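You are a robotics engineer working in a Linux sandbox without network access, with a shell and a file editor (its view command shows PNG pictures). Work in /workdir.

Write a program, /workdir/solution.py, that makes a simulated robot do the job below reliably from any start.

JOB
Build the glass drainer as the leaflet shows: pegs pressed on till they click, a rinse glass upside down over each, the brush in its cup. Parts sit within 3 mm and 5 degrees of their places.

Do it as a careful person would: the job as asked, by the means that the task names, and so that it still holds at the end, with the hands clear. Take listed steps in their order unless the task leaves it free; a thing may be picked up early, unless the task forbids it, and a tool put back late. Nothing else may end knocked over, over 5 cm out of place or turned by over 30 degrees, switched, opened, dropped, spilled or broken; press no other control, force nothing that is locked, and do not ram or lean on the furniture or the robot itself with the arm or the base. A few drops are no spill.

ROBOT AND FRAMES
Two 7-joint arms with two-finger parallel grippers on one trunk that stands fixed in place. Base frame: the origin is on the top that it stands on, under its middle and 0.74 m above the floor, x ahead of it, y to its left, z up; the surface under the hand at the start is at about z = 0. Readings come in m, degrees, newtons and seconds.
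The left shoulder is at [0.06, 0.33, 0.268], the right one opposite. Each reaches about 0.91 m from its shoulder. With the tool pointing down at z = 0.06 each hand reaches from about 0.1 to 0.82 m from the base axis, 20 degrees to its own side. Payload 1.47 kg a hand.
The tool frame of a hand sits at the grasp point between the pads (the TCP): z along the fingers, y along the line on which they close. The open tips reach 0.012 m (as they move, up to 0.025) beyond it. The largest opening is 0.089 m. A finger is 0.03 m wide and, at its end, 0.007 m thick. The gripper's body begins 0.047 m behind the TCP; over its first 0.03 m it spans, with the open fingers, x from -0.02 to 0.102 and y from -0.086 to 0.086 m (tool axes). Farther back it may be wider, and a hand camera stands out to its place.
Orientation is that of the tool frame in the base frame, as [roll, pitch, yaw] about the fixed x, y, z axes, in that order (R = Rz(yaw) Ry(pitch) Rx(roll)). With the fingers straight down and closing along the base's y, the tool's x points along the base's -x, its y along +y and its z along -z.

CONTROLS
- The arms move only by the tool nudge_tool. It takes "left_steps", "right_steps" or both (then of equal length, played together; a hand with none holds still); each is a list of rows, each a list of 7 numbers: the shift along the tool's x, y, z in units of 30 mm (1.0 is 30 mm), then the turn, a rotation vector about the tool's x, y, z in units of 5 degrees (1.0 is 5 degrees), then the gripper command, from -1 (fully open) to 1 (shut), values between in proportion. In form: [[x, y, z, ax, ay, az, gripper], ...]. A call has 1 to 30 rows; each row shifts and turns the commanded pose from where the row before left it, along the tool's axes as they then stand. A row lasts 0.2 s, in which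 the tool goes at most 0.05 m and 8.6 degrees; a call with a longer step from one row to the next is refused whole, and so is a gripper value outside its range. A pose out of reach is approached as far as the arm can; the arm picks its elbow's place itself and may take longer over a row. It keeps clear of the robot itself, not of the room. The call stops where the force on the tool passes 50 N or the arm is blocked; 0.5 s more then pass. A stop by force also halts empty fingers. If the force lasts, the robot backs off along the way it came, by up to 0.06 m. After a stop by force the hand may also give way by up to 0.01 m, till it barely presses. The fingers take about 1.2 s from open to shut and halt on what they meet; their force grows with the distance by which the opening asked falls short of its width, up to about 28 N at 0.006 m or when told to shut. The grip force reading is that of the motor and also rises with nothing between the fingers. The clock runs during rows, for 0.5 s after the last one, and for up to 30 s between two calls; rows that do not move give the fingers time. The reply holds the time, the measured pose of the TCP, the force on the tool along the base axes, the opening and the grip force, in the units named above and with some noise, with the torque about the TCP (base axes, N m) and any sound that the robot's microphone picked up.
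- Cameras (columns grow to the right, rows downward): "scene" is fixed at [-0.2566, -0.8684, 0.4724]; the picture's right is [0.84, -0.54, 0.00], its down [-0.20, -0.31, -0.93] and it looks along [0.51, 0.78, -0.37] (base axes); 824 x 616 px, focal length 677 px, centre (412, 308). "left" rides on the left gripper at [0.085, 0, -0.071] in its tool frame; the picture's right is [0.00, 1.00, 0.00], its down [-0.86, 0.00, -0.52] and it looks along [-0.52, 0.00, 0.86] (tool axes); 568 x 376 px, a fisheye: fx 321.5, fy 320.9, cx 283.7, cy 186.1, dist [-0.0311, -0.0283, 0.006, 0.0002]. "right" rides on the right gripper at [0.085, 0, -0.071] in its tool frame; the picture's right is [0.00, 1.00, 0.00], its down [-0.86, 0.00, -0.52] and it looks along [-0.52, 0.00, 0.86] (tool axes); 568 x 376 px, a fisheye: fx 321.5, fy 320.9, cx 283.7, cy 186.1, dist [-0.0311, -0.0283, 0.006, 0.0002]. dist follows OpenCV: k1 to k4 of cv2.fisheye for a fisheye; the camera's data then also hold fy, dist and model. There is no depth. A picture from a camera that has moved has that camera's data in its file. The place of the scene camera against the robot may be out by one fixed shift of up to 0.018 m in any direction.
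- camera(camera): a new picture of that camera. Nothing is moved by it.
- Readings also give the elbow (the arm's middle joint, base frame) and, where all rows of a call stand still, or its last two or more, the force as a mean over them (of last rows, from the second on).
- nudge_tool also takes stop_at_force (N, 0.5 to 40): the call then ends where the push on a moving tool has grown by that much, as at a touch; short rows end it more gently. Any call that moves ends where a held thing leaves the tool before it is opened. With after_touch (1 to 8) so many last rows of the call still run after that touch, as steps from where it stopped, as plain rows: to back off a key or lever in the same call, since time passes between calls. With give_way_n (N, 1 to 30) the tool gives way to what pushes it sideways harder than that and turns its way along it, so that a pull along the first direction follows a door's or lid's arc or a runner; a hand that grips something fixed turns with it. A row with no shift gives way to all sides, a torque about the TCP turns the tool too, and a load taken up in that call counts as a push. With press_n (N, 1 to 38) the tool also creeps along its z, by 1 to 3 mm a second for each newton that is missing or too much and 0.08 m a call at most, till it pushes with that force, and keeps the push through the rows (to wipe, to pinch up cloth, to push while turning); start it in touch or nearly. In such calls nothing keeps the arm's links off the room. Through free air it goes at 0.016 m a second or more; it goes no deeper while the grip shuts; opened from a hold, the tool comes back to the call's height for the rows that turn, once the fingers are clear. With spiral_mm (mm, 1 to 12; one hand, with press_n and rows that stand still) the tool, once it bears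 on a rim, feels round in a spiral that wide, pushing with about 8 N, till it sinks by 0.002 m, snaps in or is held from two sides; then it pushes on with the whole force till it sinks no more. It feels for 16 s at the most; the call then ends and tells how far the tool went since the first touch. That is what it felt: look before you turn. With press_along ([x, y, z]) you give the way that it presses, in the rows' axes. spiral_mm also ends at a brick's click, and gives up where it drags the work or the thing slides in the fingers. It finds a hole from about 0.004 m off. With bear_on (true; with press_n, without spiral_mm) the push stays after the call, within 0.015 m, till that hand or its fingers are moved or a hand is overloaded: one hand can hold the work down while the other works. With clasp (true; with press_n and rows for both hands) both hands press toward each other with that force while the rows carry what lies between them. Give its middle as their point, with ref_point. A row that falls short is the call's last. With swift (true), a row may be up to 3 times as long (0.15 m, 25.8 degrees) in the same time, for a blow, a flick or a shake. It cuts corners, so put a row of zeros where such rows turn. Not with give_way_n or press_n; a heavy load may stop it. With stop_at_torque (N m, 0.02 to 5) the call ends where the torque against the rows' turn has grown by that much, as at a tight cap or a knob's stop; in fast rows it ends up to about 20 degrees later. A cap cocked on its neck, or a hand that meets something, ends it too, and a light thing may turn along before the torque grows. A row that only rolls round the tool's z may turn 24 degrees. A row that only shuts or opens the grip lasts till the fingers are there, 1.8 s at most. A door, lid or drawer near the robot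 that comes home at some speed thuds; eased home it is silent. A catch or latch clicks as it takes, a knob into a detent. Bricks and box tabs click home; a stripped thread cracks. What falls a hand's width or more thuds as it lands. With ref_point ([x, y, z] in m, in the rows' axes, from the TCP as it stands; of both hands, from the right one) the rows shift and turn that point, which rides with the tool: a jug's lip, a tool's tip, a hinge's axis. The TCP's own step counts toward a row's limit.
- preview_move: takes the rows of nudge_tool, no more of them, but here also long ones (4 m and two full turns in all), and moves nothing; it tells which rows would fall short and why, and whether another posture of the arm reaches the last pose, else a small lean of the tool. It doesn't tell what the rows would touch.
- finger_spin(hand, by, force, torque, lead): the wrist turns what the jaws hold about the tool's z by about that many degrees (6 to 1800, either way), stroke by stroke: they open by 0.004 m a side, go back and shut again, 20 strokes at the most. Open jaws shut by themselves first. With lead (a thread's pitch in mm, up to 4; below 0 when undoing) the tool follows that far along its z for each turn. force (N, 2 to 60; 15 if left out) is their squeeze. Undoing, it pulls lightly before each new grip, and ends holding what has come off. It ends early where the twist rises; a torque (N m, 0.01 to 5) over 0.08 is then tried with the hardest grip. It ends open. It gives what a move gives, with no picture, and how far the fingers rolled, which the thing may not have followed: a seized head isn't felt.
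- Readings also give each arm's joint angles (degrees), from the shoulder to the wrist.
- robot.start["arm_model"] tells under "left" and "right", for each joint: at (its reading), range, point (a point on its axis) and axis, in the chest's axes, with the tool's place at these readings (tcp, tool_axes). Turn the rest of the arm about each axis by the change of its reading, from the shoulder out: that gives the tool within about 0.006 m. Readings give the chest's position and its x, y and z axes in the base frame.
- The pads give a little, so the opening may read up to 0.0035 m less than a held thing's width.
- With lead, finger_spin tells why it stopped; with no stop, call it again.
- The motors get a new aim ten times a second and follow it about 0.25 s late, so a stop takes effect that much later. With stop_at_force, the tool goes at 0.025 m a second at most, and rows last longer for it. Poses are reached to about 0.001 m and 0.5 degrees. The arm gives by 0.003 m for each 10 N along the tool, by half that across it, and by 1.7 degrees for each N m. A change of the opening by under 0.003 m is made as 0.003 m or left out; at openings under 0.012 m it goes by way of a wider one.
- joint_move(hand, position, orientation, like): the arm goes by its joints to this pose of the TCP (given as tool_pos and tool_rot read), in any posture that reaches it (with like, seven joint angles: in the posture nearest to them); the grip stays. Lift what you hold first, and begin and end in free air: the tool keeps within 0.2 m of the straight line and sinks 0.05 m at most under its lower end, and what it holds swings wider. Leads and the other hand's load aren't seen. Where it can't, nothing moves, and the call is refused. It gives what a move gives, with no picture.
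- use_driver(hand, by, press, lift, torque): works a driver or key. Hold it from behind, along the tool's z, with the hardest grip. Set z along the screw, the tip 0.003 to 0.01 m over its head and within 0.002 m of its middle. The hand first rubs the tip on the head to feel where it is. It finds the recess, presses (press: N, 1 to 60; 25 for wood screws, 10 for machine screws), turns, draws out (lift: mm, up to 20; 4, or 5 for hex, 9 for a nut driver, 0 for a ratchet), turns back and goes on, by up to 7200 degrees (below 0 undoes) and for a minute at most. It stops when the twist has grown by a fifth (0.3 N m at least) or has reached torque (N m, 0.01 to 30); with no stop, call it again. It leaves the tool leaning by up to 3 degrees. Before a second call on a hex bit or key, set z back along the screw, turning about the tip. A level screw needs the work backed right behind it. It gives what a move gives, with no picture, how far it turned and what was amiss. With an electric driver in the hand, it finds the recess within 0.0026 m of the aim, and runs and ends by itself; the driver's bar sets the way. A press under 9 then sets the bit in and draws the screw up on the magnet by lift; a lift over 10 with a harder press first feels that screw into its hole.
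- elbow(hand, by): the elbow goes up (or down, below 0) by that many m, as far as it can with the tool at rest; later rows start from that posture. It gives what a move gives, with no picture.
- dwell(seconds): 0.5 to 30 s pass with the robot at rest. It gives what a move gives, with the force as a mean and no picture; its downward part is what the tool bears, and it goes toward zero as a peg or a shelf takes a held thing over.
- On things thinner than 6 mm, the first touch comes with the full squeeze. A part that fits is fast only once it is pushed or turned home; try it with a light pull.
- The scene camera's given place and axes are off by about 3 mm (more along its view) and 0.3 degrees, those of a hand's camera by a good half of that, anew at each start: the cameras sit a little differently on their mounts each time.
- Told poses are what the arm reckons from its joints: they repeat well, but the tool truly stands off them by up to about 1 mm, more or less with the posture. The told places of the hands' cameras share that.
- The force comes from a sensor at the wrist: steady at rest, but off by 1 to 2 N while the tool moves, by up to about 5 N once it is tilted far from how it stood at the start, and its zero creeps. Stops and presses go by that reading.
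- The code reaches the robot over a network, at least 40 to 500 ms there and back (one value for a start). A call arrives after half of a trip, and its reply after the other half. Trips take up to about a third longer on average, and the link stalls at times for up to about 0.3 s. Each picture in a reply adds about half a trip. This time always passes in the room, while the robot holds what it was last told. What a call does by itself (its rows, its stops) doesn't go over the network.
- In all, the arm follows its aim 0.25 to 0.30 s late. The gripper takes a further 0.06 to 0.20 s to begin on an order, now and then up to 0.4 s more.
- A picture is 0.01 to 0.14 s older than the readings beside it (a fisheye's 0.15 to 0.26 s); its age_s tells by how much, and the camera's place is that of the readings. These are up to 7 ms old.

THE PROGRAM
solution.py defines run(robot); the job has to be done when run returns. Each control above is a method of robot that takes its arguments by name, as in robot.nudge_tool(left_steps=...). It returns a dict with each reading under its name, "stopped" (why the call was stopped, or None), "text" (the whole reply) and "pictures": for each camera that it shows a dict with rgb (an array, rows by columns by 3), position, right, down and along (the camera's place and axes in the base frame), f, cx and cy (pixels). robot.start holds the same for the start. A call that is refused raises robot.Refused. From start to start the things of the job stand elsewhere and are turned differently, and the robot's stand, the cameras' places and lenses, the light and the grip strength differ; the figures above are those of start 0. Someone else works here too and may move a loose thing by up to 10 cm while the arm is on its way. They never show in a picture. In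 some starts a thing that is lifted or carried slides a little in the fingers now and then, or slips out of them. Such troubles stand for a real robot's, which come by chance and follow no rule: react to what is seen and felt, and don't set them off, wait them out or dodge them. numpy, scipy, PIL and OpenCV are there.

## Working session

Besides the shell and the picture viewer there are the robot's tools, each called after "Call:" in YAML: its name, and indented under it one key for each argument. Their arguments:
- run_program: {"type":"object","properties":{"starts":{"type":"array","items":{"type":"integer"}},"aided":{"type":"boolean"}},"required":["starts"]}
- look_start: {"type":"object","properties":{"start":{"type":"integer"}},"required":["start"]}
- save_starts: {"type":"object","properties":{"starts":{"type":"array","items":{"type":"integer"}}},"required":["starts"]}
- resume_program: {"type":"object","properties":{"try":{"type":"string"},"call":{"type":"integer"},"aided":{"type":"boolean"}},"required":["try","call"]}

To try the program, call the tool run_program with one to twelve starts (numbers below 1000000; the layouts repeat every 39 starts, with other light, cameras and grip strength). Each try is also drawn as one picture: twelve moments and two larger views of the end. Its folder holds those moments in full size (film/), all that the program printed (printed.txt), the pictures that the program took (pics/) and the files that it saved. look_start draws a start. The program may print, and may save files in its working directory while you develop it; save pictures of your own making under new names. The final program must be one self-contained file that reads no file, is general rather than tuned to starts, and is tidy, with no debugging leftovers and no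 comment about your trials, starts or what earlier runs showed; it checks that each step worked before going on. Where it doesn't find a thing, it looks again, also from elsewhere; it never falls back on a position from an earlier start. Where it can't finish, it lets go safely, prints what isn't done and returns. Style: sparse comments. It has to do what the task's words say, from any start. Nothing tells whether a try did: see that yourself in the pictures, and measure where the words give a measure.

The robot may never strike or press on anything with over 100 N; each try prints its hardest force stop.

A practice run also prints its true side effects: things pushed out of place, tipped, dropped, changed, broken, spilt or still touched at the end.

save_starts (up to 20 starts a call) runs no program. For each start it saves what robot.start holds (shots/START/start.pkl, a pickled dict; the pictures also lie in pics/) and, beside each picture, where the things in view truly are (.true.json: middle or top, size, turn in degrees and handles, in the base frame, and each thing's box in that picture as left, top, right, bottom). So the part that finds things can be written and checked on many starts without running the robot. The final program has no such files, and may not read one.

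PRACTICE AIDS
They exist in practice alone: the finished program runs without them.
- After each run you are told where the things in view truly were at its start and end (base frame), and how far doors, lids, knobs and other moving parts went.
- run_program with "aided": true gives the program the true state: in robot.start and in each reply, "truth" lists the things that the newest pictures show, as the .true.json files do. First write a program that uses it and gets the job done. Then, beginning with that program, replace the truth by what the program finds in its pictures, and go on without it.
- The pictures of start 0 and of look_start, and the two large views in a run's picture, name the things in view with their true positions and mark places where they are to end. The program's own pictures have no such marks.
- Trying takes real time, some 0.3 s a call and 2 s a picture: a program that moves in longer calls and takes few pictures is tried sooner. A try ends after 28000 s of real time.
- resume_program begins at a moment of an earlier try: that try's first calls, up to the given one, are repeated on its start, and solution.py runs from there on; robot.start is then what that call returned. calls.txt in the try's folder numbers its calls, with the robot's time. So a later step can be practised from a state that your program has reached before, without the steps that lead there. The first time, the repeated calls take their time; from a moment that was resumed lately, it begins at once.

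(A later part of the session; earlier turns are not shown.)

```bash
cd /workdir && cat src/55_ways.py src/65_body.py
```

```text
# ---------------------------------------------------------------- ways to get a part to its seat

HOVER = 0.075
UPRIGHT = {"pan": 0, "peg": 0, "glass": 180, "brush": 0}


def symmetries(kind, rest):
    if kind == "pan":
        return turn(2, np.array([0, 180]))
    return turn(2, np.arange(0, 360, 15) if rest in (0, 180) else np.zeros(1))


def load_balls(kind, G):
    """Balls of a part in the tool's frame, where G is the tool's pose in the part's."""
    return move_balls(inv(G)[None], BALLS[kind])[0]


def release_opening(width):
    return min(width + 0.014, FULL_OPENING)


class Way:
    """Who takes a part and how, and what follows: a seat, a hand-over and a seat, or a stop on the bench."""

    def __init__(self, thing, hand, grip, pick, cost, seat=None, second=None, stop=None):
        self.thing, self.hand, self.grip, self.pick, self.cost = thing, hand, grip, pick, cost
        self.seat, self.second, self.stop = seat, second, stop


class Planner:
    def __init__(self, world):
        self.world = world
        self.rng = np.random.default_rng(0)
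        self.refused = []

    def allowed(self, hand, found):
        def bad(reach):
            return any(h == hand and effort(q, reach.q_hover) < 0.25 for h, q in self.refused)
        return [reach for reach in found if not bad(reach)]

    def best(self, space, T, back, costs=0.0, near=None, count=1):
        spare = 2 * len(self.refused)
        return self.allowed(space.hand, reaches(space, T, back, costs, near, count + spare, each=1 + spare))[:count]

    def under(self, kind, T):
        """What a part at this pose covers so closely that the fingers need not keep off it."""
        if kind == "pan":
            return self.world.all("base") if T[2, 3] > 0.01 else []
        return [peg for peg in self.world.all("peg") if kind == "glass" and norm((peg.T - T)[:2, 3]) < 0.012]

    def picks(self, thing, hand, grip, skip=(), near=None, count=1):
        T = thing.T @ symmetries(thing.kind, thing.rest) @ grip.T
        back = HOVER * unit(Z - T[:, :3, 2] * (thing.kind != "pan"))
        space = Space(self.world, hand, grip.opening, skip=(thing, *self.under(thing.kind, thing.T), *skip))
        return self.best(space, T, back, near=near, count=count)

    def placings(self, thing, hand, G, width, seat, skip=(), near=None, count=1):
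        T = self.world.base.T @ SEATS[thing.kind][seat] @ symmetries(thing.kind, 0) @ G
        under = self.under(thing.kind, self.world.base.T @ SEATS[thing.kind][seat])
        space = Space(self.world, hand, release_opening(width), skip=(thing, *under, *skip))
        return self.best(space, T, (0.085 if thing.kind == "glass" else 0.06) * Z, near=near, count=count)

    def meetings(self, thing, giver, G, width, grip, skip=(), count=1):
        """Pairs of reaches at which the other hand can take a part from the giver with this grip."""
        taker, n, rng = other(giver), 1200, np.random.default_rng(0)
        place = rng.uniform((0.2, -0.2, 0.14), (0.48, 0.2, 0.3), (n, 3))
        yaw = heading(SHOULDER[giver] - SHOULDER[taker]) + rng.uniform(-60, 60, n)
        taking = pose(place) @ turn(2, yaw) @ turn(1, rng.uniform(45, 135, n)) @ turn(2, rng.uniform(0, 360, n))
        opening = release_opening(width)
        rolls = [turn(2, heading(G[:3, 1]) - heading(grip.T[:3, 1]) + a) @ grip.T for a in (90, -90)]
        rolls = [S for S in rolls if min(
            ball_gaps(move_balls(G[None], hand_balls(a)), move_balls(S[None], hand_balls(b))).min()
            for a, b in ((width, grip.opening), (width, grip.width), (opening, grip.width))) > 0.004]
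        if not rolls:
            return []
        giving = taking @ inv(np.array(rolls)[np.arange(n) % len(rolls)]) @ G
        cost = 4 * place[:, 2] + 1.0 * (1 - abs(giving[:, 2, 1])) * (1 - giving[:, 2, 2] ** 2)
        for hand, T in ((giver, giving), (taker, taking)):
            index, q = postures(hand, T, 8.0, 15)
            least = np.full(n, np.inf)
            np.minimum.at(least, index, strain(q))
            cost += least
        skip, found = (thing, *skip), []
        for i in np.argsort(cost)[:120]:
            if not np.isfinite(cost[i]) or len(found) >= count:
                break
            space = Space(self.world, giver, opening, skip=skip)
            for give in self.best(space, giving[i:i + 1], -0.06 * giving[i, :3, 2]):
                arm = link_balls(giver, link_poses(giver, np.array([give.q, give.q_hover]))).reshape(-1, 4)
                space = Space(self.world, taker, grip.opening, skip=skip, neighbour=arm)
                loaded = Space(self.world, giver, width, load_balls(thing.kind, G), skip)
                for take in self.best(space, taking[i:i + 1], -0.07 * taking[i, :3, 2]):
                    if min(space.room(take.q[None])[0], loaded.room(give.q[None])[0]) > TRAVEL_ROOM:
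                        found.append((give, take))
        return found

    def stops(self, thing, hand, G, width, rest, skip=(), near=None, count=4):
        """Ways to set a held part down on a free spot in this rest: (reach, pose of the part)."""
        kind, skip = thing.kind, (thing, *skip)
        spots, room = self.world.spots(skip)
        span = np.array([norm(spots - SHOULDER[h][:2], axis=1) for h in (hand, other(hand))])
        weight = {"glass": 1.0, "pan": 0.5}.get(kind, 0.15)
        cost = 40 * np.maximum(0, 0.12 - room) + 10 * np.maximum(0, abs(span[0] - 0.45) - 0.13)
        cost += 10 * weight * np.maximum(0, abs(span[1] - 0.45) - 0.13)
        cost += 20 * np.maximum(0, 0.2 - spots[:, 0])
        cost[room < (0.13 if kind == "pan" else 0.07)] = np.inf
        space = Space(self.world, hand, release_opening(width), skip=skip)
        found = []
        for _ in range(10):
            k = int(np.argmin(cost))
            if not np.isfinite(cost[k]) or len(found) >= count:
                break
            final = resting(kind, rest, spots[k])
            if rest in (0, 180):
                final = final @ turn(2, -heading(G[:3, 1]) + 90)
            poses, costs = [], []
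            slant = (0, 10, 18) if kind == "peg" and rest == 0 and lean(G @ DOWN) > 40 else (0,)
            for s, yaw in itertools.product(slant, range(0, 360, 15)):
                pivot = pose([*spots[k], 0])
                T = pivot @ turn(2, yaw) @ inv(pivot) @ final
                T = T @ spin(rad(s) * unit(np.cross(-G[:3, 2], Z))) if s else T
                poses.append(pose(-lowest(kind, T) * Z) @ T)
                costs.append(s / 12)
            for reach in self.best(space, np.array(poses) @ G, 0.06 * Z, np.array(costs), near):
                reach.cost += cost[k]
                P = poses[reach.index]
                found.append((reach, resting(kind, rest, spots[k], heading(P[:3, 1]) - 90)))
            cost[norm(spots - spots[k], axis=1) < 0.09] = np.inf
        return sorted(found, key=lambda f: f[0].cost)

    def takings(self, thing, skip):
        found = []
        for hand in HANDS:
            mine = []
            for grip in sorted(GRIPS[thing.kind, thing.rest], key=lambda g: g.cost):
                if len(mine) >= 4 and thing.rest in (0, 180):
                    break
                mine += [Way(thing, hand, grip, r, r.cost + grip.cost) for r in self.picks(thing, hand, grip, skip)]
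            found += mine
        return sorted(found, key=lambda way: way.cost)

    def finish(self, thing, takings, seat, skip):
        """The best way to the seat that needs no stop."""
        kind, found = thing.kind, []
        if thing.rest == UPRIGHT[kind]:
            for way in takings:
                if not found or way.cost + way.grip.cost < min(w.cost for w in found):
                    for put in self.placings(thing, way.hand, way.grip.T, way.grip.width, seat, skip):
                        cost = way.cost + put.cost + way.grip.cost
                        found.append(Way(thing, way.hand, way.grip, way.pick, cost, seat))
        elif kind in ("glass", "brush"):
            for hand in HANDS:
                mine = [way for way in takings if way.hand == hand]
                puts = [(put.cost + 2 * grip.cost, grip) for grip in GRIPS[kind, UPRIGHT[kind]] if mine
                        for put in self.placings(thing, other(hand), grip.T, grip.width, seat, skip)]
                pairs = [(way.cost + cost, way, grip) for way in mine for cost, grip in puts]
                for cost, way, grip in sorted(pairs, key=lambda p: p[0])[:3]:
                    if self.meetings(thing, hand, way.grip.T, way.grip.width, grip, skip):
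                        found.append(Way(thing, hand, way.grip, way.pick, cost, seat, grip))
                        break
        return min(found, key=lambda way: way.cost, default=None)

    def way(self, thing, seat, stops, skip=()):
        """The best way to the seat with this many stops on the bench, or None."""
        takings = self.takings(thing, skip)
        if not stops:
            return self.finish(thing, takings, seat, skip)
        stand = thing.kind == "peg" and thing.rest != 0 and stops == 1
        found = []
        for way in takings[:8 if stand else 3]:
            if found and way.cost > min(w.cost for w in found) - 1:
                break
            rest = 0 if stand else thing.rest
            for put, T in self.stops(thing, way.hand, way.grip.T, way.grip.width, rest, skip, count=2 if stand else 4):
                after = self.way(Thing(thing.kind, T), seat, stops - 1, (thing, *skip))
                if after:
                    cost = way.cost + put.cost + after.cost
                    found.append(Way(thing, way.hand, way.grip, way.pick, cost, stop=(put, T)))
                    break
        return min(found, key=lambda way: way.cost, default=None)

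    def any_way(self, things, seat, skip=(), least=0):
        for stops in range(least, 3):
            ways = [way for way in (self.way(thing, seat, stops, skip) for thing in things) if way]
            if ways:
                return min(ways, key=lambda way: way.cost)
        return None

    def choose(self, kind, seat):
        """The best way to fill a seat; where other parts hem in all that could, a way to move one of those aside."""
        loose = [thing for thing in self.world.things if thing.seat is None and thing.kind in SEATS]
        wanted = [thing for thing in loose if thing.kind == kind]
        way = self.any_way(wanted, seat)
        pairs = [(norm(a.middle - b.middle), a, b) for a in wanted for b in loose if a is not b]
        for distance, thing, neighbour in sorted(pairs, key=lambda pair: pair[0]):
            if not way and distance < 0.2 and self.any_way([thing], seat, (neighbour,)):
                way = self.any_way([neighbour], 0, least=1)
        return way


# ---------------------------------------------------------------- moving the arms

FOLDED = rad([[0, -40, 0, 40, 0, 80, 0], [0, -15, 0, 60, 0, 75, 0], [0, -20, 0, 95, 0, 110, 0]])


class Mishap(Exception):
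    pass


class Hold:
    """A part in the fingers: the tool's pose in the part's frame, and the width held."""

    def __init__(self, thing, G, width):
        self.thing, self.G, self.width = thing, G, width


class Body:
    def __init__(self, robot):
        self.robot, self.reply = robot, robot.start
        self.asked = dict.fromkeys(HANDS, FULL_OPENING)
        self.holds, self.exits = dict.fromkeys(HANDS), dict.fromkeys(HANDS)
        self.snaps, self.loss = 0, None
        self.cameras = {hand: Camera(robot.start["pictures"][hand]) for hand in HANDS}
        self.world = World(np.concatenate([self.balls(hand) for hand in HANDS]))
        self.planner = Planner(self.world)

    def pose(self, hand):
        axes = Rotation.from_euler("xyz", self.reply[f"{hand}_tool_rot"], degrees=True)
        return pose(self.reply[f"{hand}_tool_pos"], axes.as_matrix())

    def joints(self, hand):
        return from_reading(hand, self.reply[f"{hand}_joint angles"])

    def opening(self, hand):
        return self.reply[f"{hand}_gripper_width"]

    def load(self, hand):
        hold = self.holds[hand]
        return load_balls(hold.thing.kind, hold.G) if hold else np.zeros((0, 4))

    def balls(self, hand, q=None):
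        q = self.joints(hand)[None] if q is None else q
        return body_balls(hand, q, np.concatenate([hand_balls(self.opening(hand)), self.load(hand)])).reshape(-1, 4)

    def space(self, hand, alone=False):
        neighbour = None if alone else self.balls(other(hand))
        return Space(self.world, hand, self.opening(hand), self.load(hand), neighbour=neighbour)

    def command(self, control, **arguments):
        """Calls a control, counts the clicks heard and checks the holds; returns why it stopped short, if it did."""
        self.reply = control(**arguments)
        self.snaps += any("snap" in row or "click" in row for row in self.reply["text"].splitlines() if "heard" in row)
        for hand, hold in self.holds.items():
            if hold and self.opening(hand) < hold.width - 0.009:
                self.holds[hand], self.loss = None, self.pose(hand)[:3, 3]
                raise Mishap(f"the {hold.thing.kind} slipped from the {hand} hand")
        return self.reply["stopped"]

    def nudge(self, hand, steps, **options):
        grip = float(np.clip(1 - 2 * self.asked[hand] / FULL_OPENING, -1, 1))
        rows = [[*map(float, S[:3, 3] / 0.03), *map(float, deg(rotvec(S)) / 5), grip] for S in steps]
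        return self.command(self.robot.nudge_tool, **{f"{hand}_steps": rows}, **options)

    def fingers(self, hand, opening):
        if opening != self.asked[hand]:
            self.asked[hand] = opening
            self.nudge(hand, [np.eye(4)])

    def rest(self, seconds=0.5):
        self.command(self.robot.dwell, seconds=seconds)

    def slide(self, hand, *goals, pace=0.025, **options):
        """Straight moves of the tool; returns why they stopped short, if they did."""
        poses = [self.pose(hand)]
        for goal in goals:
            distance, angle = gap(poses[-1], goal)
            count = int(np.clip(np.ceil(max(distance / pace, angle / 6)), 1, 30 // len(goals)))
            poses += [between(poses[-1], goal, (i + 1) / count) for i in range(count)]
        return self.nudge(hand, [inv(a) @ b for a, b in zip(poses, poses[1:])], **options)

    def move(self, hand, *goals, **options):
        stopped = self.slide(hand, *goals, **options)
        if stopped or gap(self.pose(hand), goals[-1])[0] > 0.008:
            self.rest()
            raise Mishap(f"the {hand} hand stopped short ({stopped})")

    def withdraw(self, hand):
        """Takes the hand back out to where it came in from."""
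        if self.exits[hand] is not None:
            self.move(hand, between(self.pose(hand), self.exits[hand], 0.15), self.exits[hand])
            self.exits[hand] = None

    def swing_to(self, hand, q, splits=2):
        T = tool_pose(hand, q)
        angles = Rotation.from_matrix(T[:3, :3]).as_euler("xyz", degrees=True)
        try:
            stopped = self.command(self.robot.joint_move, hand=hand, position=T[:3, 3].tolist(),
                                   orientation=angles.tolist(), like=to_reading(hand, q).tolist())
        except self.robot.Refused:
            return splits > 0 and all(self.swing_to(hand, p, splits - 1) for p in ((self.joints(hand) + q) / 2, q))
        if stopped:
            self.rest()
        return not stopped and abs(self.joints(hand) - q).max() < rad(20)

    def walk(self, hand, path):
        for goal in path:
            if not all(self.swing_to(hand, q) for q in legs(self.joints(hand), goal)):
                self.planner.refused.append((hand, path[-1]))
                raise Mishap(f"the {hand} arm did not get where it was sent")

    def route(self, hand, goal, alone=False):
        return route(self.space(hand, alone), self.joints(hand), goal, self.planner.rng)

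    def clear(self, hand, postures, room):
        return ball_gaps(self.balls(hand, np.array(postures)), self.balls(other(hand))).min() > room

    def travel(self, hand, goal, *then):
        """Goes to a posture through free air; the other arm gives way, also for the postures that follow."""
        path = self.route(hand, goal, alone=True)
        if path:
            swept = np.concatenate([line(a, b)[::3] for a, b in zip([self.joints(hand), *path], path)] + [[goal, *then]])
            if not self.clear(hand, swept, 0.04):
                if not self.holds[other(hand)]:
                    self.park(other(hand), self.balls(hand, swept), self.balls(hand, np.array([goal, *then])))
                path = self.route(hand, goal) if self.clear(hand, [goal], 0.01) else None
        if not path:
            self.planner.refused.append((hand, goal))
            raise Mishap(f"the {hand} arm finds no free way")
        self.walk(hand, path)

    def park(self, hand, swept, needed):
        """Folds an arm away from the balls that the other arm will sweep and needs."""
        now = self.joints(hand)
        q = np.array([(j, *shape[1:6], now[6]) for shape in FOLDED for j in rad(np.arange(-160, 161, 10))])
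        room = self.space(hand).room(q)
        balls = self.balls(hand, q).reshape(len(q), -1, 4)[:, 3:-22]
        apart = np.array([(ball_gaps(b, swept).min(), ball_gaps(b, needed).min()) for b in balls])
        cost = 0.25 * effort(q, now) + 30 * np.maximum(0, 0.05 - room)
        cost += (4 * np.maximum(0, 0.2 - apart) + 100 * np.maximum(0, 0.055 - apart)) @ (0.5, 1)
        for i in np.argsort(cost):
            path = room[i] > TRAVEL_ROOM and self.route(hand, q[i])
            if path:
                return self.walk(hand, path)

    def picture(self, hand):
        self.rest()
        return self.robot.camera(camera=hand)["pictures"][hand]

    def view(self, hand, picture, mask_load=True):
        links = link_poses(hand, self.joints(hand)[None])
        balls = [link_balls(hand, links)[0], self.balls(other(hand)), FIXTURE_BALLS]
        balls += [move_balls(links[:, 6], self.load(hand) + (0, 0, 0, 0.003))[0]] * mask_load
        return View(self.cameras[hand], picture, self.opening(hand), np.concatenate(balls))
```

```bash
cd /workdir && cat src/60_view.py src/75_sight.py
```

```text
# ---------------------------------------------------------------- pictures

MOUNT = pose([0.08507, 0, -0.0705]) @ turn(2, 90) @ turn(0, -31.15)
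RING = np.stack([np.cos(np.arange(16) * np.pi / 8), np.sin(np.arange(16) * np.pi / 8)], 1)


def sample(image, uv, outside=0.0):
    """The image's values at any array of pixel positions."""
    flat = np.clip(uv.reshape(-1, 2), -9, 9000).astype(np.float32)
    rows = np.resize(flat, (len(flat) // 1000 + 1, 1000, 2))
    out = cv2.remap(image, rows, None, cv2.INTER_LINEAR, borderValue=outside)
    return out.reshape(-1, *image.shape[2:])[:len(flat)].reshape(uv.shape[:-1] + image.shape[2:])


def disc(size):
    return cv2.getStructuringElement(cv2.MORPH_ELLIPSE, (size, size))


def soft(x):
    return np.clip(x + 0.5, 0, 1)


class Camera:
    """A hand camera: its lens, how it sits off its told place, and the chroma in which it shows the bench."""

    def __init__(self, picture):
        self.focal, self.centre = np.array([picture["f"], picture["fy"]]), np.array([picture["cx"], picture["cy"]])
        self.bend = [*picture["dist"][::-1], 1]
        self.error, self.tones = np.eye(4), []
        rows, columns = np.shape(picture["rgb"])[:2]
        flat = (np.dstack(np.meshgrid(np.arange(columns), np.arange(rows))) - self.centre) / self.focal
        angles = np.linspace(0, 1.35, 200)
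        angle = np.interp(norm(flat, axis=2), angles * np.polyval(self.bend, angles ** 2), angles)
        self.rays = np.dstack([unit(flat) * np.sin(angle)[..., None], np.cos(angle)]).astype(np.float32)

    def project(self, p):
        r = np.hypot(p[..., 0], p[..., 1]) + 1e-12
        angle = np.minimum(np.arctan2(r, p[..., 2]), 1.35)
        return p[..., :2] * (angle * np.polyval(self.bend, angle ** 2) / r)[..., None] * self.focal + self.centre

    def tone(self, chroma):
        brown = chroma[(chroma > (0.26, 0.35)).all(1) & (chroma < (0.7, 0.9)).all(1)]
        if len(brown) > 0.04 * len(chroma):
            self.tones.append(np.median(brown, 0))
        return np.median(self.tones or [(0.34, 0.51)], 0).astype(np.float32)


class View:
    """A hand camera's picture as maps of the kit's colours, with the robot's own body masked out."""

    def __init__(self, camera, picture, opening, balls):
        axes = Rotation.from_matrix(np.array([picture[k] for k in ("right", "down", "along")]).T)
        self.camera, self.told = camera, pose(picture["position"], axes.as_matrix())
        self.rgb = cv2.GaussianBlur(np.asarray(picture["rgb"], np.float32), (0, 0), 0.7)
        log = np.log(cv2.GaussianBlur(self.rgb, (0, 0), 1.0) + 3)
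        self.light, self.free = log[..., 1], np.ones(log.shape[:2], np.float32)
        self.free[:2] = self.free[-12:] = self.free[:, :2] = self.free[:, -2:] = 0
        self.mask(balls)
        self.mask(move_balls(self.told[None] @ inv(MOUNT), hand_balls(opening)[len(PALM):] + (0, 0, 0, 0.002))[0])
        chroma = log[..., :2] - log[..., 1:]
        red, yellow = np.moveaxis(chroma - camera.tone(chroma[self.free > 0][::7]), 2, 0)
        # Shade and glare on the bench move its chroma along a line; green is the way off that line.
        green = 0.35 * yellow - red
        solid, vivid = soft((green - 0.075) / 0.08), soft((green + 0.25 * yellow - 0.16) / 0.05)
        teal = soft((-yellow - 0.22) / 0.15) * soft((green - 0.35) / 0.15)
        tan = soft((green - 0.025) / 0.04) * soft((yellow - 0.04) / 0.1) * soft((0.14 - green) / 0.06)
        pale = solid * soft((0.23 - green) / 0.06)
        self.colours = {"solid": solid, "pale": pale, "cream": pale * soft((yellow + 0.3) / 0.08),
                        "green": vivid * (1 - teal), "teal": teal, "tan": tan}

    @property
    def T(self):
        return self.told @ self.camera.error

    @property
    def eye(self):
        return self.T[:3, 3]

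    def project(self, points):
        T = self.T
        return self.camera.project((points - T[:3, 3]) @ T[:3, :3])

    def mask(self, balls):
        for centre, radius in zip(apply(inv(self.T), balls[:, :3]), balls[:, 3]):
            if norm(centre) > 1.05 * radius and unit(centre)[2] > 0.1:
                across = swing(Z, centre)[:3, :2].T * np.tan(np.arcsin(radius / norm(centre)))
                outline = self.camera.project(unit(centre) + RING @ across)
                cv2.fillPoly(self.free, [np.round(outline).astype(np.int32)], 0.0)

    def shows(self, points):
        """Whether the points are in the picture and clear of the robot."""
        return sample(self.free, self.project(points)) > 0.99

    def edges(self, uv, normals, colour, bare, reach):
        """How far along each normal a thing ends, in pixels, and how plainly (0 to 1); bare: maybe against the bench."""
        t, n = np.arange(-reach - 6, reach + 7), np.arange(len(uv))
        at = uv[:, None] + t[:, None] * normals[:, None]
        own, solid, free, rgb = (sample(m, at) for m in (self.colours[colour], self.colours["solid"], self.free, self.rgb))
        t, free = t[3:-3], free[:, :-6] * free[:, 6:] * (abs(t[3:-3]) <= reach)
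        if colour == "tan":
            change = np.log(rgb[:, 1:-5] + 3) - np.log(rgb[:, 5:-1] + 3)
            sharp = norm(change - 0.7 * change.mean(2, keepdims=True), axis=2) / 0.1
            step = np.minimum(sharp, 1) * free
        else:
            own = np.where((bare & (solid.min(1) < 0.3))[:, None], solid, own)
            step, sharp = np.clip(own[:, :-6] - own[:, 6:], 0, 1) * free, 0.3 + own[:, 2:-4] - own[:, 4:-2]
        best = np.argmax(step * sharp / (1 + (t / (1.5 * reach)) ** 2), 1)
        contrast = rgb[n, best] - rgb[n, best + 6]
        slope = np.maximum(0, ((rgb[:, 2:-4] - rgb[:, 4:-2]) * contrast[:, None]).sum(2))
        weight = slope ** 3 * (abs(t - t[best, None]) <= 3) + 1e-6 * (t == t[best, None])
        return weight @ t / weight.sum(1) + 0.25, step[n, best]


# ---------------------------------------------------------------- the bench and what stands on it

CELL = 0.01
CELLS = np.dstack(np.meshgrid(np.arange(-0.9, 1.3, CELL), np.arange(-1.3, 1.3, CELL), [0.0])).reshape(260, -1, 3)
CLUTTER_HEIGHT = 0.28


def cell_of(points):
    return (points[..., :2] - CELLS[0, 0, :2]) / CELL


def hull_of(points):
    mask = np.zeros(CELLS.shape[:2], np.uint8)
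    cv2.fillConvexPoly(mask, cv2.convexHull(np.round(cell_of(points)).astype(np.int32)), 1)
    return mask


def depth_in(mask):
    return cv2.distanceTransform(mask.astype(np.uint8), cv2.DIST_L2, 5) * np.float32(CELL)


class World:
    """The things found so far. The arms stay over the bench seen, and high over whatever else hides it."""

    def __init__(self, balls):
        self.things = []
        self.wood, self.clear, self.looks = np.zeros((3, *CELLS.shape[:2]))
        self.known = np.zeros(CELLS.shape[:2], bool)
        self.span = np.min([norm(CELLS - SHOULDER[hand] * (1, 1, 0), axis=2) for hand in HANDS], 0)
        stood = balls[:, None, :2] + (balls[:, None, 3:] + 0.02) * RING
        self.stood = np.concatenate([stood.reshape(-1, 2), CELLS[self.span < 0.2, :2]])
        self.update()

    def all(self, kind):
        return [thing for thing in self.things if thing.kind == kind]

    @property
    def base(self):
        return self.all("base")[0]

    @property
    def assembly(self):
        return self.all("base") + [thing for thing in self.things if thing.seat is not None]

    def absorb(self, view):
        span = norm(CELLS - view.eye, axis=2)
        shown = view.shows(CELLS) & (span < 2.6 * view.eye[2])
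        wood = shown & (sample(view.colours["solid"], view.project(CELLS)) < 0.2)
        _, labels, stats, _ = cv2.connectedComponentsWithStats(wood.astype(np.uint8), connectivity=4)
        worth = np.clip((0.95 - span) / 0.3, 0.1, 1)
        wood = worth * (wood & (stats[labels, cv2.CC_STAT_AREA] > 120))
        self.wood += wood
        self.clear += wood
        self.looks += worth * shown

    def backs(self, eye, rays):
        """Whether the rays end on the bench."""
        ends = eye + rays * (eye[2] / np.maximum(-rays[..., 2:], 1e-3))
        return sample(self.bench_depth, cell_of(ends)) > 0.015

    def update(self):
        outline = np.concatenate([CELLS[self.wood > 0, :2], CELLS[self.span < 0.06, :2]])
        bench, open_side = hull_of(outline), []
        for leaflet in self.all("leaflet"):
            open_side = [CELLS[self.span < 0.2, :2] - 0.25 * leaflet.T[:2, 1]]
        room = hull_of(np.concatenate([outline, self.stood, *open_side]))
        self.covered = Solids(FIXTURES + self.things).distance(CELLS + 0.003 * Z) < 0.025
        self.known |= self.covered
        clutter = (self.wood == 0) & ~self.known & (self.span > 0.17)
        clutter = cv2.morphologyEx((clutter & (room > 0)).astype(np.uint8), cv2.MORPH_OPEN, disc(7))
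        self.bench_depth, self.room_depth, self.clutter_gap = depth_in(bench), depth_in(room), depth_in(1 - clutter)

    def beyond(self, points):
        """Distance from the points to the walls and to things that are not of the kit."""
        cells = cell_of(points)
        over = np.hypot(sample(self.clutter_gap, cells), np.maximum(points[..., 2] - CLUTTER_HEIGHT, 0))
        return np.minimum(sample(self.room_depth, cells), over)

    def inside(self, points):
        return sample(self.bench_depth, cell_of(points)) - 0.02

    def spots(self, skip):
        """Places on the bench, and the free room round each."""
        points = CELLS[::2, ::2][self.bench_depth[::2, ::2] > 0.09] + 0.01 * Z
        room = Solids(FIXTURES + [t for t in self.things if t not in skip]).distance(points)
        return points[:, :2], np.minimum(room, self.beyond(points))

    def unexplored(self):
        """How much each cell needs another look."""
        inside = self.bench_depth > 0
        edge = ~inside & (depth_in(~inside) < 0.15)
        need = inside * ~self.covered * np.maximum(0, 1 - self.clear) + edge * np.maximum(0, 1 - 2 * self.looks)
        return need * (self.span < 0.85)


# ---------------------------------------------------------------- looking

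KIT = {"leaflet": 1, "base": 1, **{kind: len(seats) for kind, seats in SEATS.items()}}
VANTAGES = np.array([turn(2, bearing) @ turn(0, slant) @ DOWN @ turn(2, roll)
                     for slant in (8, 25, 42) for bearing in range(0, 360, 30) for roll in range(0, 360, 45)])
WIDE = (24, 14, 8, 4, 3)


class Sight:
    def __init__(self, body):
        self.body, self.world, self.finder = body, body.world, Finder(body.world)

    def missing(self):
        kinds = [thing.kind for thing in self.world.things]
        return [kind for kind, count in KIT.items() if kinds.count(kind) < count]

    def touched(self):
        self.finder.views = []

    def snap(self, hand, picture=None):
        view = self.body.view(hand, picture or self.body.picture(hand))
        self.finder.digest(view)
        return view

    def look(self, target, distance, hands=HANDS, unlike=()):
        """A picture of the target from the easiest place that differs from the given views, or None."""
        body, found = self.body, []
        cameras = np.concatenate([pose(target) @ VANTAGES @ pose(-distance * s * Z) @ turn(0, -6) for s in (1, 1.35)])
        T, eyes = cameras @ inv(MOUNT), cameras[:, :3, 3]
        costs = 2 * (1 + T[:, 2, 2]) + 0.5 * (np.arange(len(T)) >= len(VANTAGES)) + 15 * np.maximum(0, 0.15 - T[:, 0, 3])
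        for view in unlike:
            costs += 4 * np.exp(30 * (unit(eyes - target) @ unit(view.eye - target) - 1))
        tall = Solids(FIXTURES + self.world.all("leaflet"))
        costs += 6 * (tall.distance(np.linspace(target + 0.02 * Z, eyes, 14)[1:]).min(0) < 0.015)
        for hand in hands:
            space = body.space(hand, alone=True)
            found += [(r.cost, hand, r) for r in body.planner.best(space, T, 0 * Z, costs, body.joints(hand), 2)]
        for _, hand, reach in sorted(found, key=lambda f: f[0]):
            try:
                body.travel(hand, reach.q)
            except Mishap:
                continue
            return self.snap(hand)
        return None

    def explore(self, near=None):
        """Looks again and again where the bench is least known, and yields after each picture."""
        world, tried = self.world, np.zeros(CELLS.shape[:2])
        weight = 1 if near is None else 1 + 6 * np.exp(-norm((CELLS - near)[..., :2], axis=2) / 0.15)
        for _ in range(24):
            need = world.unexplored() * 0.4 ** tried
            coarse, fine = (cv2.GaussianBlur(need, (0, 0), sigma) for sigma in (8, 3))
            need = coarse * weight * (coarse > 0.14)
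            if not need.any() and self.missing():
                need = fine * weight * (fine > 0.1)
            if not need.any():
                return
            target = CELLS.reshape(-1, 3)[need.argmax()]
            tried += norm(CELLS - target, axis=2) < (0.17 if coarse.max() > 0.14 else 0.1)
            if self.look(target, 0.46, unlike=[view for view in self.finder.views if view.shows(target)]):
                yield

    def begin(self):
        body = self.body
        for hand in HANDS:
            self.snap(hand, body.robot.start["pictures"][hand])
        for hand in HANDS:
            T = body.pose(hand)
            body.slide(hand, pose(max(0.0, 0.36 - T[2, 3]) * Z) @ T)
            self.snap(hand)
        self.finder.calibrate()
        for _ in self.explore():
            self.finder.calibrate()
        views = []
        for hand in HANDS:
            for base in self.world.all("base"):
                views += filter(None, [self.look(base.middle, 0.24, [hand], views)])
                self.finder.calibrate()

    def search(self, near=None):
        """Looks over the bench afresh until nothing is missing, first near the given place."""
        self.touched()
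        self.world.clear[:] = 0
        for _ in self.explore(near):
            if not self.missing():
                break

    def confirm(self, hand, thing):
        self.snap(hand)
        if self.finder.evidences.get(thing, 0) < 0 or thing not in self.world.things:
            raise Mishap(f"the {thing.kind} is not where it was")

    def check_hold(self, hand):
        """Sees how the part sits in the fingers now; returns the view of all else."""
        body, hold, picture = self.body, self.body.holds[hand], self.body.picture(hand)
        view, tool, thing = body.view(hand, picture, mask_load=False), body.pose(hand), hold.thing
        best = 0.5
        for reaches in ((6, 4, 3), WIDE):
            thing.T = tool @ inv(hold.G)
            fit([Group([thing], tool, IN_HAND)], [view], self.world.things, reaches)
            match = agreement([view], [thing], self.world.things) or 0
            if match > best:
                best, hold.G = match + 0.1, inv(thing.T) @ tool
        return body.view(hand, picture)

    def check_base(self, view):
        """Refines the base's place by a view from above a seat."""
        world = self.world
        for play, reaches in ((ON_BENCH / (20, 20, 1, 1, 1, 50), (4, 3)), (ON_BENCH, WIDE)):
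            fit([Group(world.assembly, play=play)], [view], world.things, reaches)
            match = agreement([view], world.assembly, world.things)
            if match is None or match > 0.5:
                return
        raise Mishap("the base is not where it was")

    def inspect(self, part=None):
        """Finds the base anew in close views, and how far a part that was just put on it is off its seat."""
        world, views = self.world, []
        self.touched()
        for _ in range(4):
            if not world.all("base"):
                break
            target = world.base.middle if part is None else (world.base.middle + part.middle) / 2
            views += filter(None, [self.look(target, 0.25, unlike=views)])
            if len(views) >= 2 and world.all("base"):
                fit([Group(world.assembly)], views, world.things, WIDE)
                if (agreement(views, world.assembly, world.things) or 0) > 0.5:
                    return views
        raise Mishap("the base is not where it was")
```

```bash
cd /workdir && cat src/70_fit.py src/80_job.py
```

```text
# ---------------------------------------------------------------- fitting shapes to pictures

ON_BENCH = np.array([0.02, 0.02, 0, 0, 0, 0.3])
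IN_HAND = np.array([0.004, 0.0002, 0.003, 0.003, 0.06, 0.003])
CAMERA_PLAY = np.array([0.0012, 0.0012, 0.0015, 0.002, 0.002, 0.002])


def meet(things, eye, rays, skip=None):
    """For each ray: at what multiple of it the things are first met, and in which colour."""
    at, colour = np.full(len(rays), np.inf), np.full(len(rays), "", "U5")
    for thing in things:
        local, turned = apply(inv(thing.T), eye), rays @ thing.T[:3, :3]
        for piece in SHAPES[thing.kind]:
            if not piece.hole and (thing, piece) != skip:
                new = piece.met(local, turned)
                colour[new < at], at = piece.colour, np.minimum(at, new)
    return at, colour


class Outline:
    """The points of a thing's outline that a view can show, and how far off the picture has them."""

    def __init__(self, view, thing, others, reach=3):
        self.view, self.whole, eye, rows = view, 0, view.eye, []
        local = apply(inv(thing.T), eye)
        for piece in SHAPES[thing.kind]:
            if piece.hole and thing.seat is not None:
                continue
            points, out = piece.outline(local, 0.014 * norm(local - piece.centre))
            points, out = apply(thing.T, points), out @ thing.T[:3, :3].T
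            rays = points - eye + out * 0.009 * norm(points - eye, axis=1)[:, None]
            needed = not piece.hole and piece.colour != "tan"
            keep = np.isinf(meet([thing] * (not piece.hole), eye, rays, (thing, piece))[0])
            self.whole += needed * keep.sum()
            keep &= view.shows(points) & view.shows(eye + rays)
            if keep.any():
                points, out, rays = points[keep], out[keep], rays[keep]
                at, colour = meet([t for t in others if t is not thing], eye, rays)
                uv = view.project(points)
                normals = (view.project(points + 1e-4 * out) - uv) / 1e-4
                offset, strength = view.edges(uv, unit(normals), piece.colour, np.isinf(at), reach)
                keep = (at > 1) & (colour != piece.colour)
                columns = points, out, norm(normals, axis=1), offset, strength, needed & np.isinf(at)
                rows.append(np.column_stack(columns)[keep])
        rows = np.concatenate(rows or [np.zeros((0, 10))])
        self.points, self.out = rows[:, :3], rows[:, 3:6]
        self.scale, self.offset, self.strength, self.bare = rows[:, 6:].T
        self.matched = (self.strength > 0.4) / (1 + (self.offset / (1.2 + 0.0012 * self.scale)) ** 2)

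    def slopes(self, frame):
        """Pixels that each point moves outward for each shift along and turn about the frame's axes."""
        out = self.out @ frame[:3, :3]
        return np.hstack([out, np.cross(apply(inv(frame), self.points), out)]) * self.scale[:, None]


class Group:
    """Things that move as one, by about this much along and about a frame's axes."""

    def __init__(self, things, frame=None, play=ON_BENCH):
        self.things, self.play = things, play
        self.frame = pose(things[0].middle) if frame is None else frame


def screw(values):
    return pose(values[:3]) @ spin(values[3:])


def fit(groups, views, others, reaches=(10, 6, 4, 3), cameras=()):
    """Moves the groups, and the given cameras on their mounts, until the outlines lie on the pictures' edges."""
    play = np.array([group.play for group in groups] + [CAMERA_PLAY] * len(cameras))
    total = np.zeros(play.shape)
    for i, camera in enumerate(cameras, len(groups)):
        total[i] = np.concatenate([camera.error[:3, 3], rotvec(camera.error)]) / CAMERA_PLAY
    total = total.ravel()
    for reach in reaches:
        rows, offsets, weights, spreads = [np.zeros((0, play.size))], [], [], []
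        for (i, group), view in itertools.product(enumerate(groups), views):
            for thing in group.things:
                outline = Outline(view, thing, others, reach)
                row = np.zeros((len(outline.points), *play.shape))
                row[:, i] = outline.slopes(group.frame)
                if view.camera in cameras:
                    row[:, len(groups) + cameras.index(view.camera)] = -outline.slopes(view.T)
                rows.append((row * play).reshape(-1, play.size))
                offsets += list(outline.offset)
                weights += list(outline.strength * (outline.strength > 0.3))
                spreads += list(np.hypot(0.8, 0.0005 * outline.scale))
        J, offsets, weights, spreads = np.concatenate(rows), np.array(offsets), np.array(weights), np.array(spreads)
        step = np.zeros(play.size)
        for width in (reach, reach / 2, 1.5, 1.5, 1.5):
            w = 0.2 * weights / spreads ** 2 / (1 + ((offsets - J @ step) / (max(width, 1.5) * spreads)) ** 2) ** 2
            step = np.linalg.solve(J.T * w @ J + np.eye(play.size), J.T * w @ offsets - total)
        total += step
        moves = [screw(values) for values in step.reshape(-1, 6) * play]
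        for group, move in zip(groups, moves):
            for thing in group.things:
                thing.T = group.frame @ move @ inv(group.frame) @ thing.T
        for camera, move in zip(cameras, moves[len(groups):]):
            camera.error = camera.error @ move


def filling(view, thing, others):
    """The share of a thing's body that a view can show, and the share of that which has its colour."""
    colour = SHAPES[thing.kind][0].colour
    pieces = [piece for piece in SHAPES[thing.kind] if not piece.hole and piece.colour == colour]
    points = apply(thing.T, np.concatenate([piece.inner for piece in pieces]))
    shown = view.shows(points)
    shown[shown] = meet([t for t in others if t is not thing], view.eye, points[shown] - view.eye)[0] > 1
    own = sample(view.colours[colour], view.project(points))
    return shown.mean(), (own * shown).sum() / max(shown.sum(), 1)


def agreement(views, things, others):
    """The share of the things' outlines that lies on the pictures' edges; None where too little shows."""
    matched = np.concatenate([Outline(view, thing, others).matched for view in views for thing in things])
    return matched.mean() if len(matched) >= 25 else None


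# ---------------------------------------------------------------- finding things

KINDS = {"teal": ["pan"], "cream": ["base"], "green": ["glass"], "pale": ["peg", "brush"]}
GIRTH = {"pan": (0.012, 0.06), "base": (0.025, 0.075), "peg": (0.008, 0.028), "brush": (0.009, 0.028), "glass": (0.012, 0.045)}
FAR = 0.8


def plane_poses(guesses):
    return pose(guesses * (1, 1, 0)) @ turn(2, guesses[:, 2])


class Finder:
    """Keeps the world's list of things in line with the pictures."""

    def __init__(self, world):
        self.world, self.views, self.rng = world, [], np.random.default_rng(0)
        self.evidences = {}

    def evidence(self, view, thing):
        """How much of a thing's outline a view bears out (0 to 1); below 0 where it speaks against the thing."""
        things, eye = self.world.things, view.eye
        shown, filled = filling(view, thing, things)
        if not shown or norm(thing.middle - eye) > FAR:
            return 0.0
        if shown > 0.35 and filled < 0.4:
            return -1.0
        outline = Outline(view, thing, things)
        due = (outline.bare > 0) & self.world.backs(eye, outline.points - eye)
        share, matched = due.sum() / max(outline.whole, 1), outline.matched[due].sum() / max(due.sum(), 1)
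        return share * matched if matched > 0.6 and filled > 0.65 else -0.5 * (share > 0.35)

    def support(self, thing):
        return sum(max(0, self.evidence(v, thing)) * min(1, 0.4 / norm(thing.middle - v.eye)) ** 2 for v in self.views)

    def search(self, score, guesses, spread):
        """The place and heading (x, y, degrees) that scores best, from the guesses on."""
        for shrink in (0.25, 0.1, 0.04):
            best = guesses[np.argsort(score(plane_poses(guesses)))[-25:]]
            guesses = np.repeat(best, 16, 0) + self.rng.normal(size=(400, 3)) * (spread, spread, 60) * shrink
        return plane_poses(guesses)[np.argmax(score(plane_poses(guesses)))]

    def guess(self, view, maps, kind, rest, ray):
        """The thing that best covers the colour met along the ray."""
        T, pieces = resting(kind, rest), [piece for piece in SHAPES[kind] if not piece.hole]
        centre, spread = apply(T, pieces[0].centre), 0.7 * pieces[0].radius
        T = pose(-centre * (1, 1, 0)) @ T

        def score(poses):
            points = [apply(T, piece.inner) @ poses[:, :3, :3].swapaxes(1, 2) + poses[:, None, :3, 3] for piece in pieces]
            return sum(piece.radius * sample(maps[piece.colour], view.project(p), 0.6).mean(1)
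                       for piece, p in zip(pieces, points))

        seed = view.eye + ray * (centre[2] - view.eye[2]) / ray[2]
        return Thing(kind, self.search(score, seed + self.rng.uniform(-1, 1, (1500, 3)) * (spread, spread, 180), spread) @ T)

    def admit(self, view, guesses):
        """Adds the guess that the pictures bear out best, if any is good enough; it displaces what it overlaps."""
        things, found = self.world.things, []
        for thing in guesses:
            least = 0.1 if thing.kind in ("leaflet", "base", "pan") else 0.4
            fit([Group([thing])], [view], things)
            if self.evidence(view, thing) > least:
                fit([Group([thing])], self.views, things, (8, 4, 3))
                support = self.support(thing) * (1.0 if thing.rest == RESTS[thing.kind][0] else 0.88)
                if support > 0.35 and self.evidence(view, thing) > least:
                    found.append((support, thing))
        if not found:
            return None
        thing = max(found, key=lambda f: f[0])[1]
        things[:] = [t for t in things if t.seat is not None or Solids([thing]).distance(t.middle) > 0] + [thing]
        return thing

    def orient(self, base):
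        """Turns the base about if the dark cup is at its other end."""
        spots = lathe((BASE_TOP + 0.006, 0.01), x=CUP_X)
        ends = np.array([apply(base.T, spots), apply(base.T @ turn(2, 180), spots)])
        lights = [sample(v.light, v.project(ends)).mean(1) for v in self.views if v.shows(ends).all()]
        if sum(cup - far for cup, far in lights) > 0:
            base.T = base.T @ turn(2, 180)
        return bool(lights)

    def find_leaflet(self, view):
        world = self.world
        foot = np.array([(x, y, 0, 1) for x in np.linspace(-0.195, 0.195, 9) for y in (-0.08, 0, 0.08)]).T
        front = np.array([(x, -0.115, 0, 1) for x in np.linspace(-0.2, 0.2, 9)]).T
        sides = np.array([(x, y, 0, 1) for x in (-0.23, 0.23) for y in (-0.085, -0.05, 0, 0.06)]).T
        wood = cv2.blur((world.wood > 0).astype(np.float32), (2, 2))

        def score(poses):
            under, before, beside = (sample(wood, cell_of((poses @ p).swapaxes(1, 2))).mean(1) for p in (foot, front, sides))
            return before + beside - 4 * under

        cells = CELLS[(world.wood == 0) & (depth_in(world.bench_depth == 0) < 0.05) & (depth_in(world.wood == 0) > 0.05)]
        if len(cells):
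            guesses = self.rng.choice(cells, 12000) + self.rng.uniform(-180, 180, (12000, 1)) * Z
            T = self.search(score, guesses, 0.06)
            if score(T[None])[0] > 0.9:
                self.admit(view, [Thing("leaflet", T), Thing("leaflet", T @ turn(2, 180))])

    def discover(self, view):
        """Explains the coloured patches on the bench that no known thing accounts for."""
        eye, rays = view.eye, view.camera.rays @ view.T[:3, :3].T
        span = (eye[2] - 0.02) / np.maximum(-rays[..., 2], 1e-3)
        fresh = (view.free > 0) & (span < FAR) & self.world.backs(eye, rays)

        def strike(things):
            coarse = rays[::3, ::3]
            hit = np.isfinite(meet(things, eye, coarse.reshape(-1, 3))[0]).reshape(coarse.shape[:2])
            hit = np.kron(hit, np.ones((3, 3), np.uint8))[:fresh.shape[0], :fresh.shape[1]]
            fresh[cv2.dilate(hit, disc(7)) > 0] = False

        strike(self.world.things)
        for colour, kinds in KINDS.items():
            tried = np.zeros(fresh.shape, np.uint8)
            for _ in range(8):
                patch = (fresh & (view.colours[colour] > 0.5)).astype(np.uint8)
                depth = cv2.distanceTransform(cv2.morphologyEx(patch, cv2.MORPH_CLOSE, disc(5)), cv2.DIST_L2, 5)
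                peaks = (depth >= cv2.dilate(depth, disc(9))) & (depth > 3.5) & (tried == 0)
                girth = depth * peaks * span / view.camera.focal[0]
                row, column = np.unravel_index(girth.argmax(), girth.shape)
                if girth[row, column] < 0.008:
                    break
                cv2.circle(tried, (int(column), int(row)), int(2 * depth[row, column]), 1, -1)
                maps = {name: np.where(fresh, image, np.maximum(0.6 * view.colours["solid"], 0.6 - view.free))
                        for name, image in view.colours.items()}
                wanted = [kind for kind in kinds if GIRTH[kind][0] < girth[row, column] < GIRTH[kind][1]
                          and not (kind in ("base", "pan") and self.world.all(kind))]
                guesses = [self.guess(view, maps, kind, rest, rays[row, column]) for kind in wanted for rest in RESTS[kind]]
                thing = self.admit(view, guesses)
                if thing:
                    strike([thing])

    def recheck(self, view, thing):
        """Refits a known thing to a view where that is close or finds it shifted; returns the evidence."""
        before, distance = thing.T, norm(thing.middle - view.eye)
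        if distance > FAR or filling(view, thing, self.world.things)[0] < 0.15:
            return 0.0
        held = self.evidence(view, thing)
        fit([Group([thing])], [view], self.world.things)
        evidence = self.evidence(view, thing)
        if evidence < 0.3 or distance > 0.25 and evidence < held + 0.25:
            thing.T, evidence = before, held
        return evidence

    def flip(self, glass):
        """Turns a standing glass over if the pictures speak for that."""
        before, held = glass.T, self.support(glass)
        glass.T = resting("glass", 180 - glass.rest, glass.middle)
        fit([Group([glass])], self.views, self.world.things, (6, 4, 3))
        if self.support(glass) < held * (1.2 if glass.rest else 1.0):
            glass.T = before

    def digest(self, view):
        world = self.world
        self.views.append(view)
        world.absorb(view)
        world.update()
        built = world.assembly if len(world.assembly) > 1 else []
        self.evidences = {thing: self.recheck(view, thing) for thing in world.things if thing not in built}
        doubted = {thing: evidence for thing, evidence in self.evidences.items() if evidence < 0}
        world.things = [thing for thing in world.things if thing not in doubted]
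        if not world.all("leaflet"):
            self.find_leaflet(view)
        self.discover(view)
        for thing, evidence in doubted.items():
            if evidence > -1 and all(norm(thing.middle - t.middle) > 2 * SHAPES[t.kind][0].radius for t in world.all(thing.kind)):
                world.things.append(thing)
        for glass in world.all("glass"):
            if self.evidences.get(glass) and glass.rest in (0, 180) and glass.middle[2] < 0.04:
                self.flip(glass)
        for base in [] if built else world.all("base"):
            self.orient(base)
        world.update()

    def calibrate(self):
        """Fits all things and the cameras' places on their mounts to the pictures of a scene at rest."""
        cameras = list(dict.fromkeys(view.camera for view in self.views))
        fit([Group([thing]) for thing in self.world.things], self.views, self.world.things, (8, 4, 3), cameras)


# ---------------------------------------------------------------- the job

PATIENCE = 8


class Job:
    def __init__(self, robot):
        self.body = Body(robot)
        self.world, self.planner = self.body.world, self.body.planner
        self.sight, self.base_touched = Sight(self.body), False

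    def fits(self, hand, T, planned, opening, skip):
        """Whether a corrected pose is still near the planned one, with room for the hand."""
        distance, angle = gap(T, planned)
        return distance < 0.015 and angle < 12 and Space(self.world, hand, opening, skip=skip).hand_room(T[None])[0] > 0.001

    def clasp(self, hand, thing, G, width):
        body = self.body
        self.sight.touched()
        body.fingers(hand, 0.0)
        if abs(body.opening(hand) + 0.0015 - width) > 0.005:
            raise Mishap(f"the {hand} fingers did not close on the {thing.kind}")
        body.holds[hand] = Hold(thing, G, width)

    def take(self, way):
        body, thing, hand, grip = self.body, way.thing, way.hand, way.grip
        planned, back = thing.T, way.pick.hover[:3, 3] - way.pick.T[:3, 3]
        body.fingers(hand, grip.opening)
        body.travel(hand, way.pick.q_hover, way.pick.q)
        for start, end in ((1, 0.55), (0.55, 0)):
            self.sight.confirm(hand, thing)
            T = thing.T @ inv(planned) @ way.pick.T
            if not self.fits(hand, T, way.pick.T, grip.opening, [thing, *self.planner.under(thing.kind, thing.T)]):
                raise Mishap(f"the {thing.kind} cannot be taken as planned")
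            body.exits[hand] = pose(back) @ T
            if not end:
                self.world.things.remove(thing)
                body.loss = thing.middle
            body.move(hand, pose(start * back) @ T, pose(end * back) @ T, stop_at_force=6)
        self.clasp(hand, thing, grip.T, grip.width)
        body.move(hand, pose(0.015 * Z) @ T, body.exits[hand])
        body.exits[hand] = None

    def lower(self, hand, T):
        """Lowers a held part until it bears; returns how far above T the tool stopped."""
        body = self.body
        body.exits[hand] = above = pose((body.pose(hand)[2, 3] - T[2, 3]) * Z) @ T
        self.sight.touched()
        body.move(hand, above)
        if not body.slide(hand, pose(0.004 * Z) @ T, pace=0.01, stop_at_force=4):
            body.slide(hand, pose(-0.004 * Z) @ T, pace=0.001, stop_at_force=3)
        return body.pose(hand)[2, 3] - T[2, 3]

    def press(self, hand, T, force):
        """Feels for the hole and presses a held part down; returns how far above T the tool stopped."""
        self.body.nudge(hand, [np.eye(4)] * 3, press_n=force, spiral_mm=4, press_along=(-T[2, :3]).tolist())
        return self.body.pose(hand)[2, 3] - T[2, 3]

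    def let_go(self, hand):
        hold, self.body.holds[hand] = self.body.holds[hand], None
        self.body.fingers(hand, release_opening(hold.width))

    def release(self, hand, T, seat=None):
        thing = self.body.holds[hand].thing
        thing.T, thing.seat = T, seat
        self.world.things.append(thing)
        self.let_go(hand)
        self.body.withdraw(hand)

    def set_down(self, hand, put, T):
        """Sets a held part down on the bench by a reach that leaves it at the pose T."""
        body, hold = self.body, self.body.holds[hand]
        part = put.T @ inv(hold.G)
        body.travel(hand, put.q_hover, put.q)
        self.sight.finder.digest(self.sight.check_hold(hand))
        if not self.fits(hand, part @ hold.G, put.T, release_opening(hold.width), []):
            raise Mishap(f"the {hold.thing.kind} cannot be set down as planned")
        self.lower(hand, part @ hold.G)
        self.release(hand, T)
        body.loss = hold.thing.middle
        self.sight.snap(hand)

    def hand_over(self, giver, grip):
        body, taker, hold = self.body, other(giver), self.body.holds[giver]
        meetings = self.planner.meetings(hold.thing, giver, hold.G, hold.width, grip)
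        if not meetings:
            raise Mishap("the hands find no place to meet")
        give, take = meetings[0]
        G = hold.G @ inv(give.T) @ take.T
        body.travel(giver, give.q)
        body.fingers(taker, grip.opening)
        body.travel(taker, take.q_hover)
        self.sight.check_hold(giver)
        T = body.pose(giver) @ inv(hold.G) @ G
        distance, angle = gap(T, take.T)
        if distance > 0.015 or angle > 15:
            raise Mishap(f"the {hold.thing.kind} has slid too far to be handed over")
        body.exits[taker] = T @ inv(take.T) @ take.hover
        body.move(taker, body.exits[taker], T, stop_at_force=6)
        self.clasp(taker, hold.thing, G, grip.width)
        body.exits[taker], body.exits[giver] = None, give.hover
        self.let_go(giver)
        body.withdraw(giver)

    def seat(self, hand, seat):
        body, world, hold = self.body, self.world, self.body.holds[hand]
        thing, kind = hold.thing, hold.thing.kind
        puts = world.all("base") and self.planner.placings(thing, hand, hold.G, hold.width, seat, near=body.joints(hand))
        if not puts:
            raise Mishap(f"the {hand} hand cannot bring the {kind} to its place")
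        put = puts[0]
        place = inv(world.base.T) @ put.T @ inv(hold.G)
        body.travel(hand, put.q_hover, put.q)
        self.base_touched = True
        self.sight.check_base(self.sight.check_hold(hand))
        T = world.base.T @ place @ hold.G
        if not self.fits(hand, T, put.T, release_opening(hold.width), self.planner.under(kind, world.base.T @ place)):
            raise Mishap(f"the {kind} cannot be put on as planned")
        snaps, high = body.snaps, self.lower(hand, T)
        if kind == "peg":
            for force in (30, 38):
                if body.snaps == snaps:
                    high = self.press(hand, T, force)
        elif high > 0.003:
            high = self.press(hand, T, 8)
        if body.snaps == snaps and (kind == "peg" or abs(high) > 0.003):
            raise Mishap(f"the {kind} did not go home")
        self.release(hand, world.base.T @ place, seat)
        self.sight.inspect(thing)
        self.base_touched = False

    def advance(self, kind, seat):
        """Brings one part to its seat, or one stop nearer to it."""
        if "base" in self.sight.missing() or all(thing.seat is not None for thing in self.world.all(kind)):
            self.sight.search()
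        way = self.world.all("base") and self.planner.choose(kind, seat)
        if not way:
            self.world.things = [thing for thing in self.world.things if thing.kind != kind or thing.seat is not None]
            raise Mishap(f"no {kind} was found that can be brought to the base")
        self.take(way)
        if way.stop:
            return self.set_down(way.hand, *way.stop)
        if way.second:
            self.hand_over(way.hand, way.second)
        self.seat(other(way.hand) if way.second else way.hand, seat)

    def put_away(self, hand):
        hold, near = self.body.holds[hand], self.body.joints(hand)
        stops = [stop for rest in RESTS[hold.thing.kind]
                 for stop in self.planner.stops(hold.thing, hand, hold.G, hold.width, rest, near=near, count=2)]
        if not stops:
            raise Mishap(f"there is no room to set the {hold.thing.kind} down")
        self.set_down(hand, *min(stops, key=lambda stop: stop[0].cost))

    def free_hands(self):
        body = self.body
        for hand in HANDS:
            if not body.holds[hand] and body.asked[hand] == 0:
                body.fingers(hand, release_opening(body.opening(hand)))
            body.withdraw(hand)
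        for hand in HANDS:
            if body.holds[hand]:
                self.put_away(hand)

    def recover(self):
        body = self.body
        self.free_hands()
        self.sight.touched()
        if body.loss is not None and self.sight.missing():
            self.sight.look(body.loss * (1, 1, 0), 0.3)
        if self.sight.missing():
            self.sight.search(body.loss)
        if self.base_touched:
            self.sight.inspect()
            self.base_touched = False

    def open_seats(self):
        filled = [(thing.kind, thing.seat) for thing in self.world.things]
        return [(kind, seat) for kind in SEATS for seat in range(KIT[kind])[::-1] if (kind, seat) not in filled]

    def work(self):
        self.sight.begin()
        failures, troubled, fewest = 0, False, len(self.open_seats())
        while self.open_seats() and failures < PATIENCE:
            try:
                if troubled:
                    self.recover()
                troubled = False
                self.advance(*self.open_seats()[0])
            except Mishap as mishap:
                print("MISHAP", mishap)
                failures, troubled = failures + 1, True
            if len(self.open_seats()) < fewest:
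                failures, fewest = 0, len(self.open_seats())


def run(robot):
    Job(robot).work()
```

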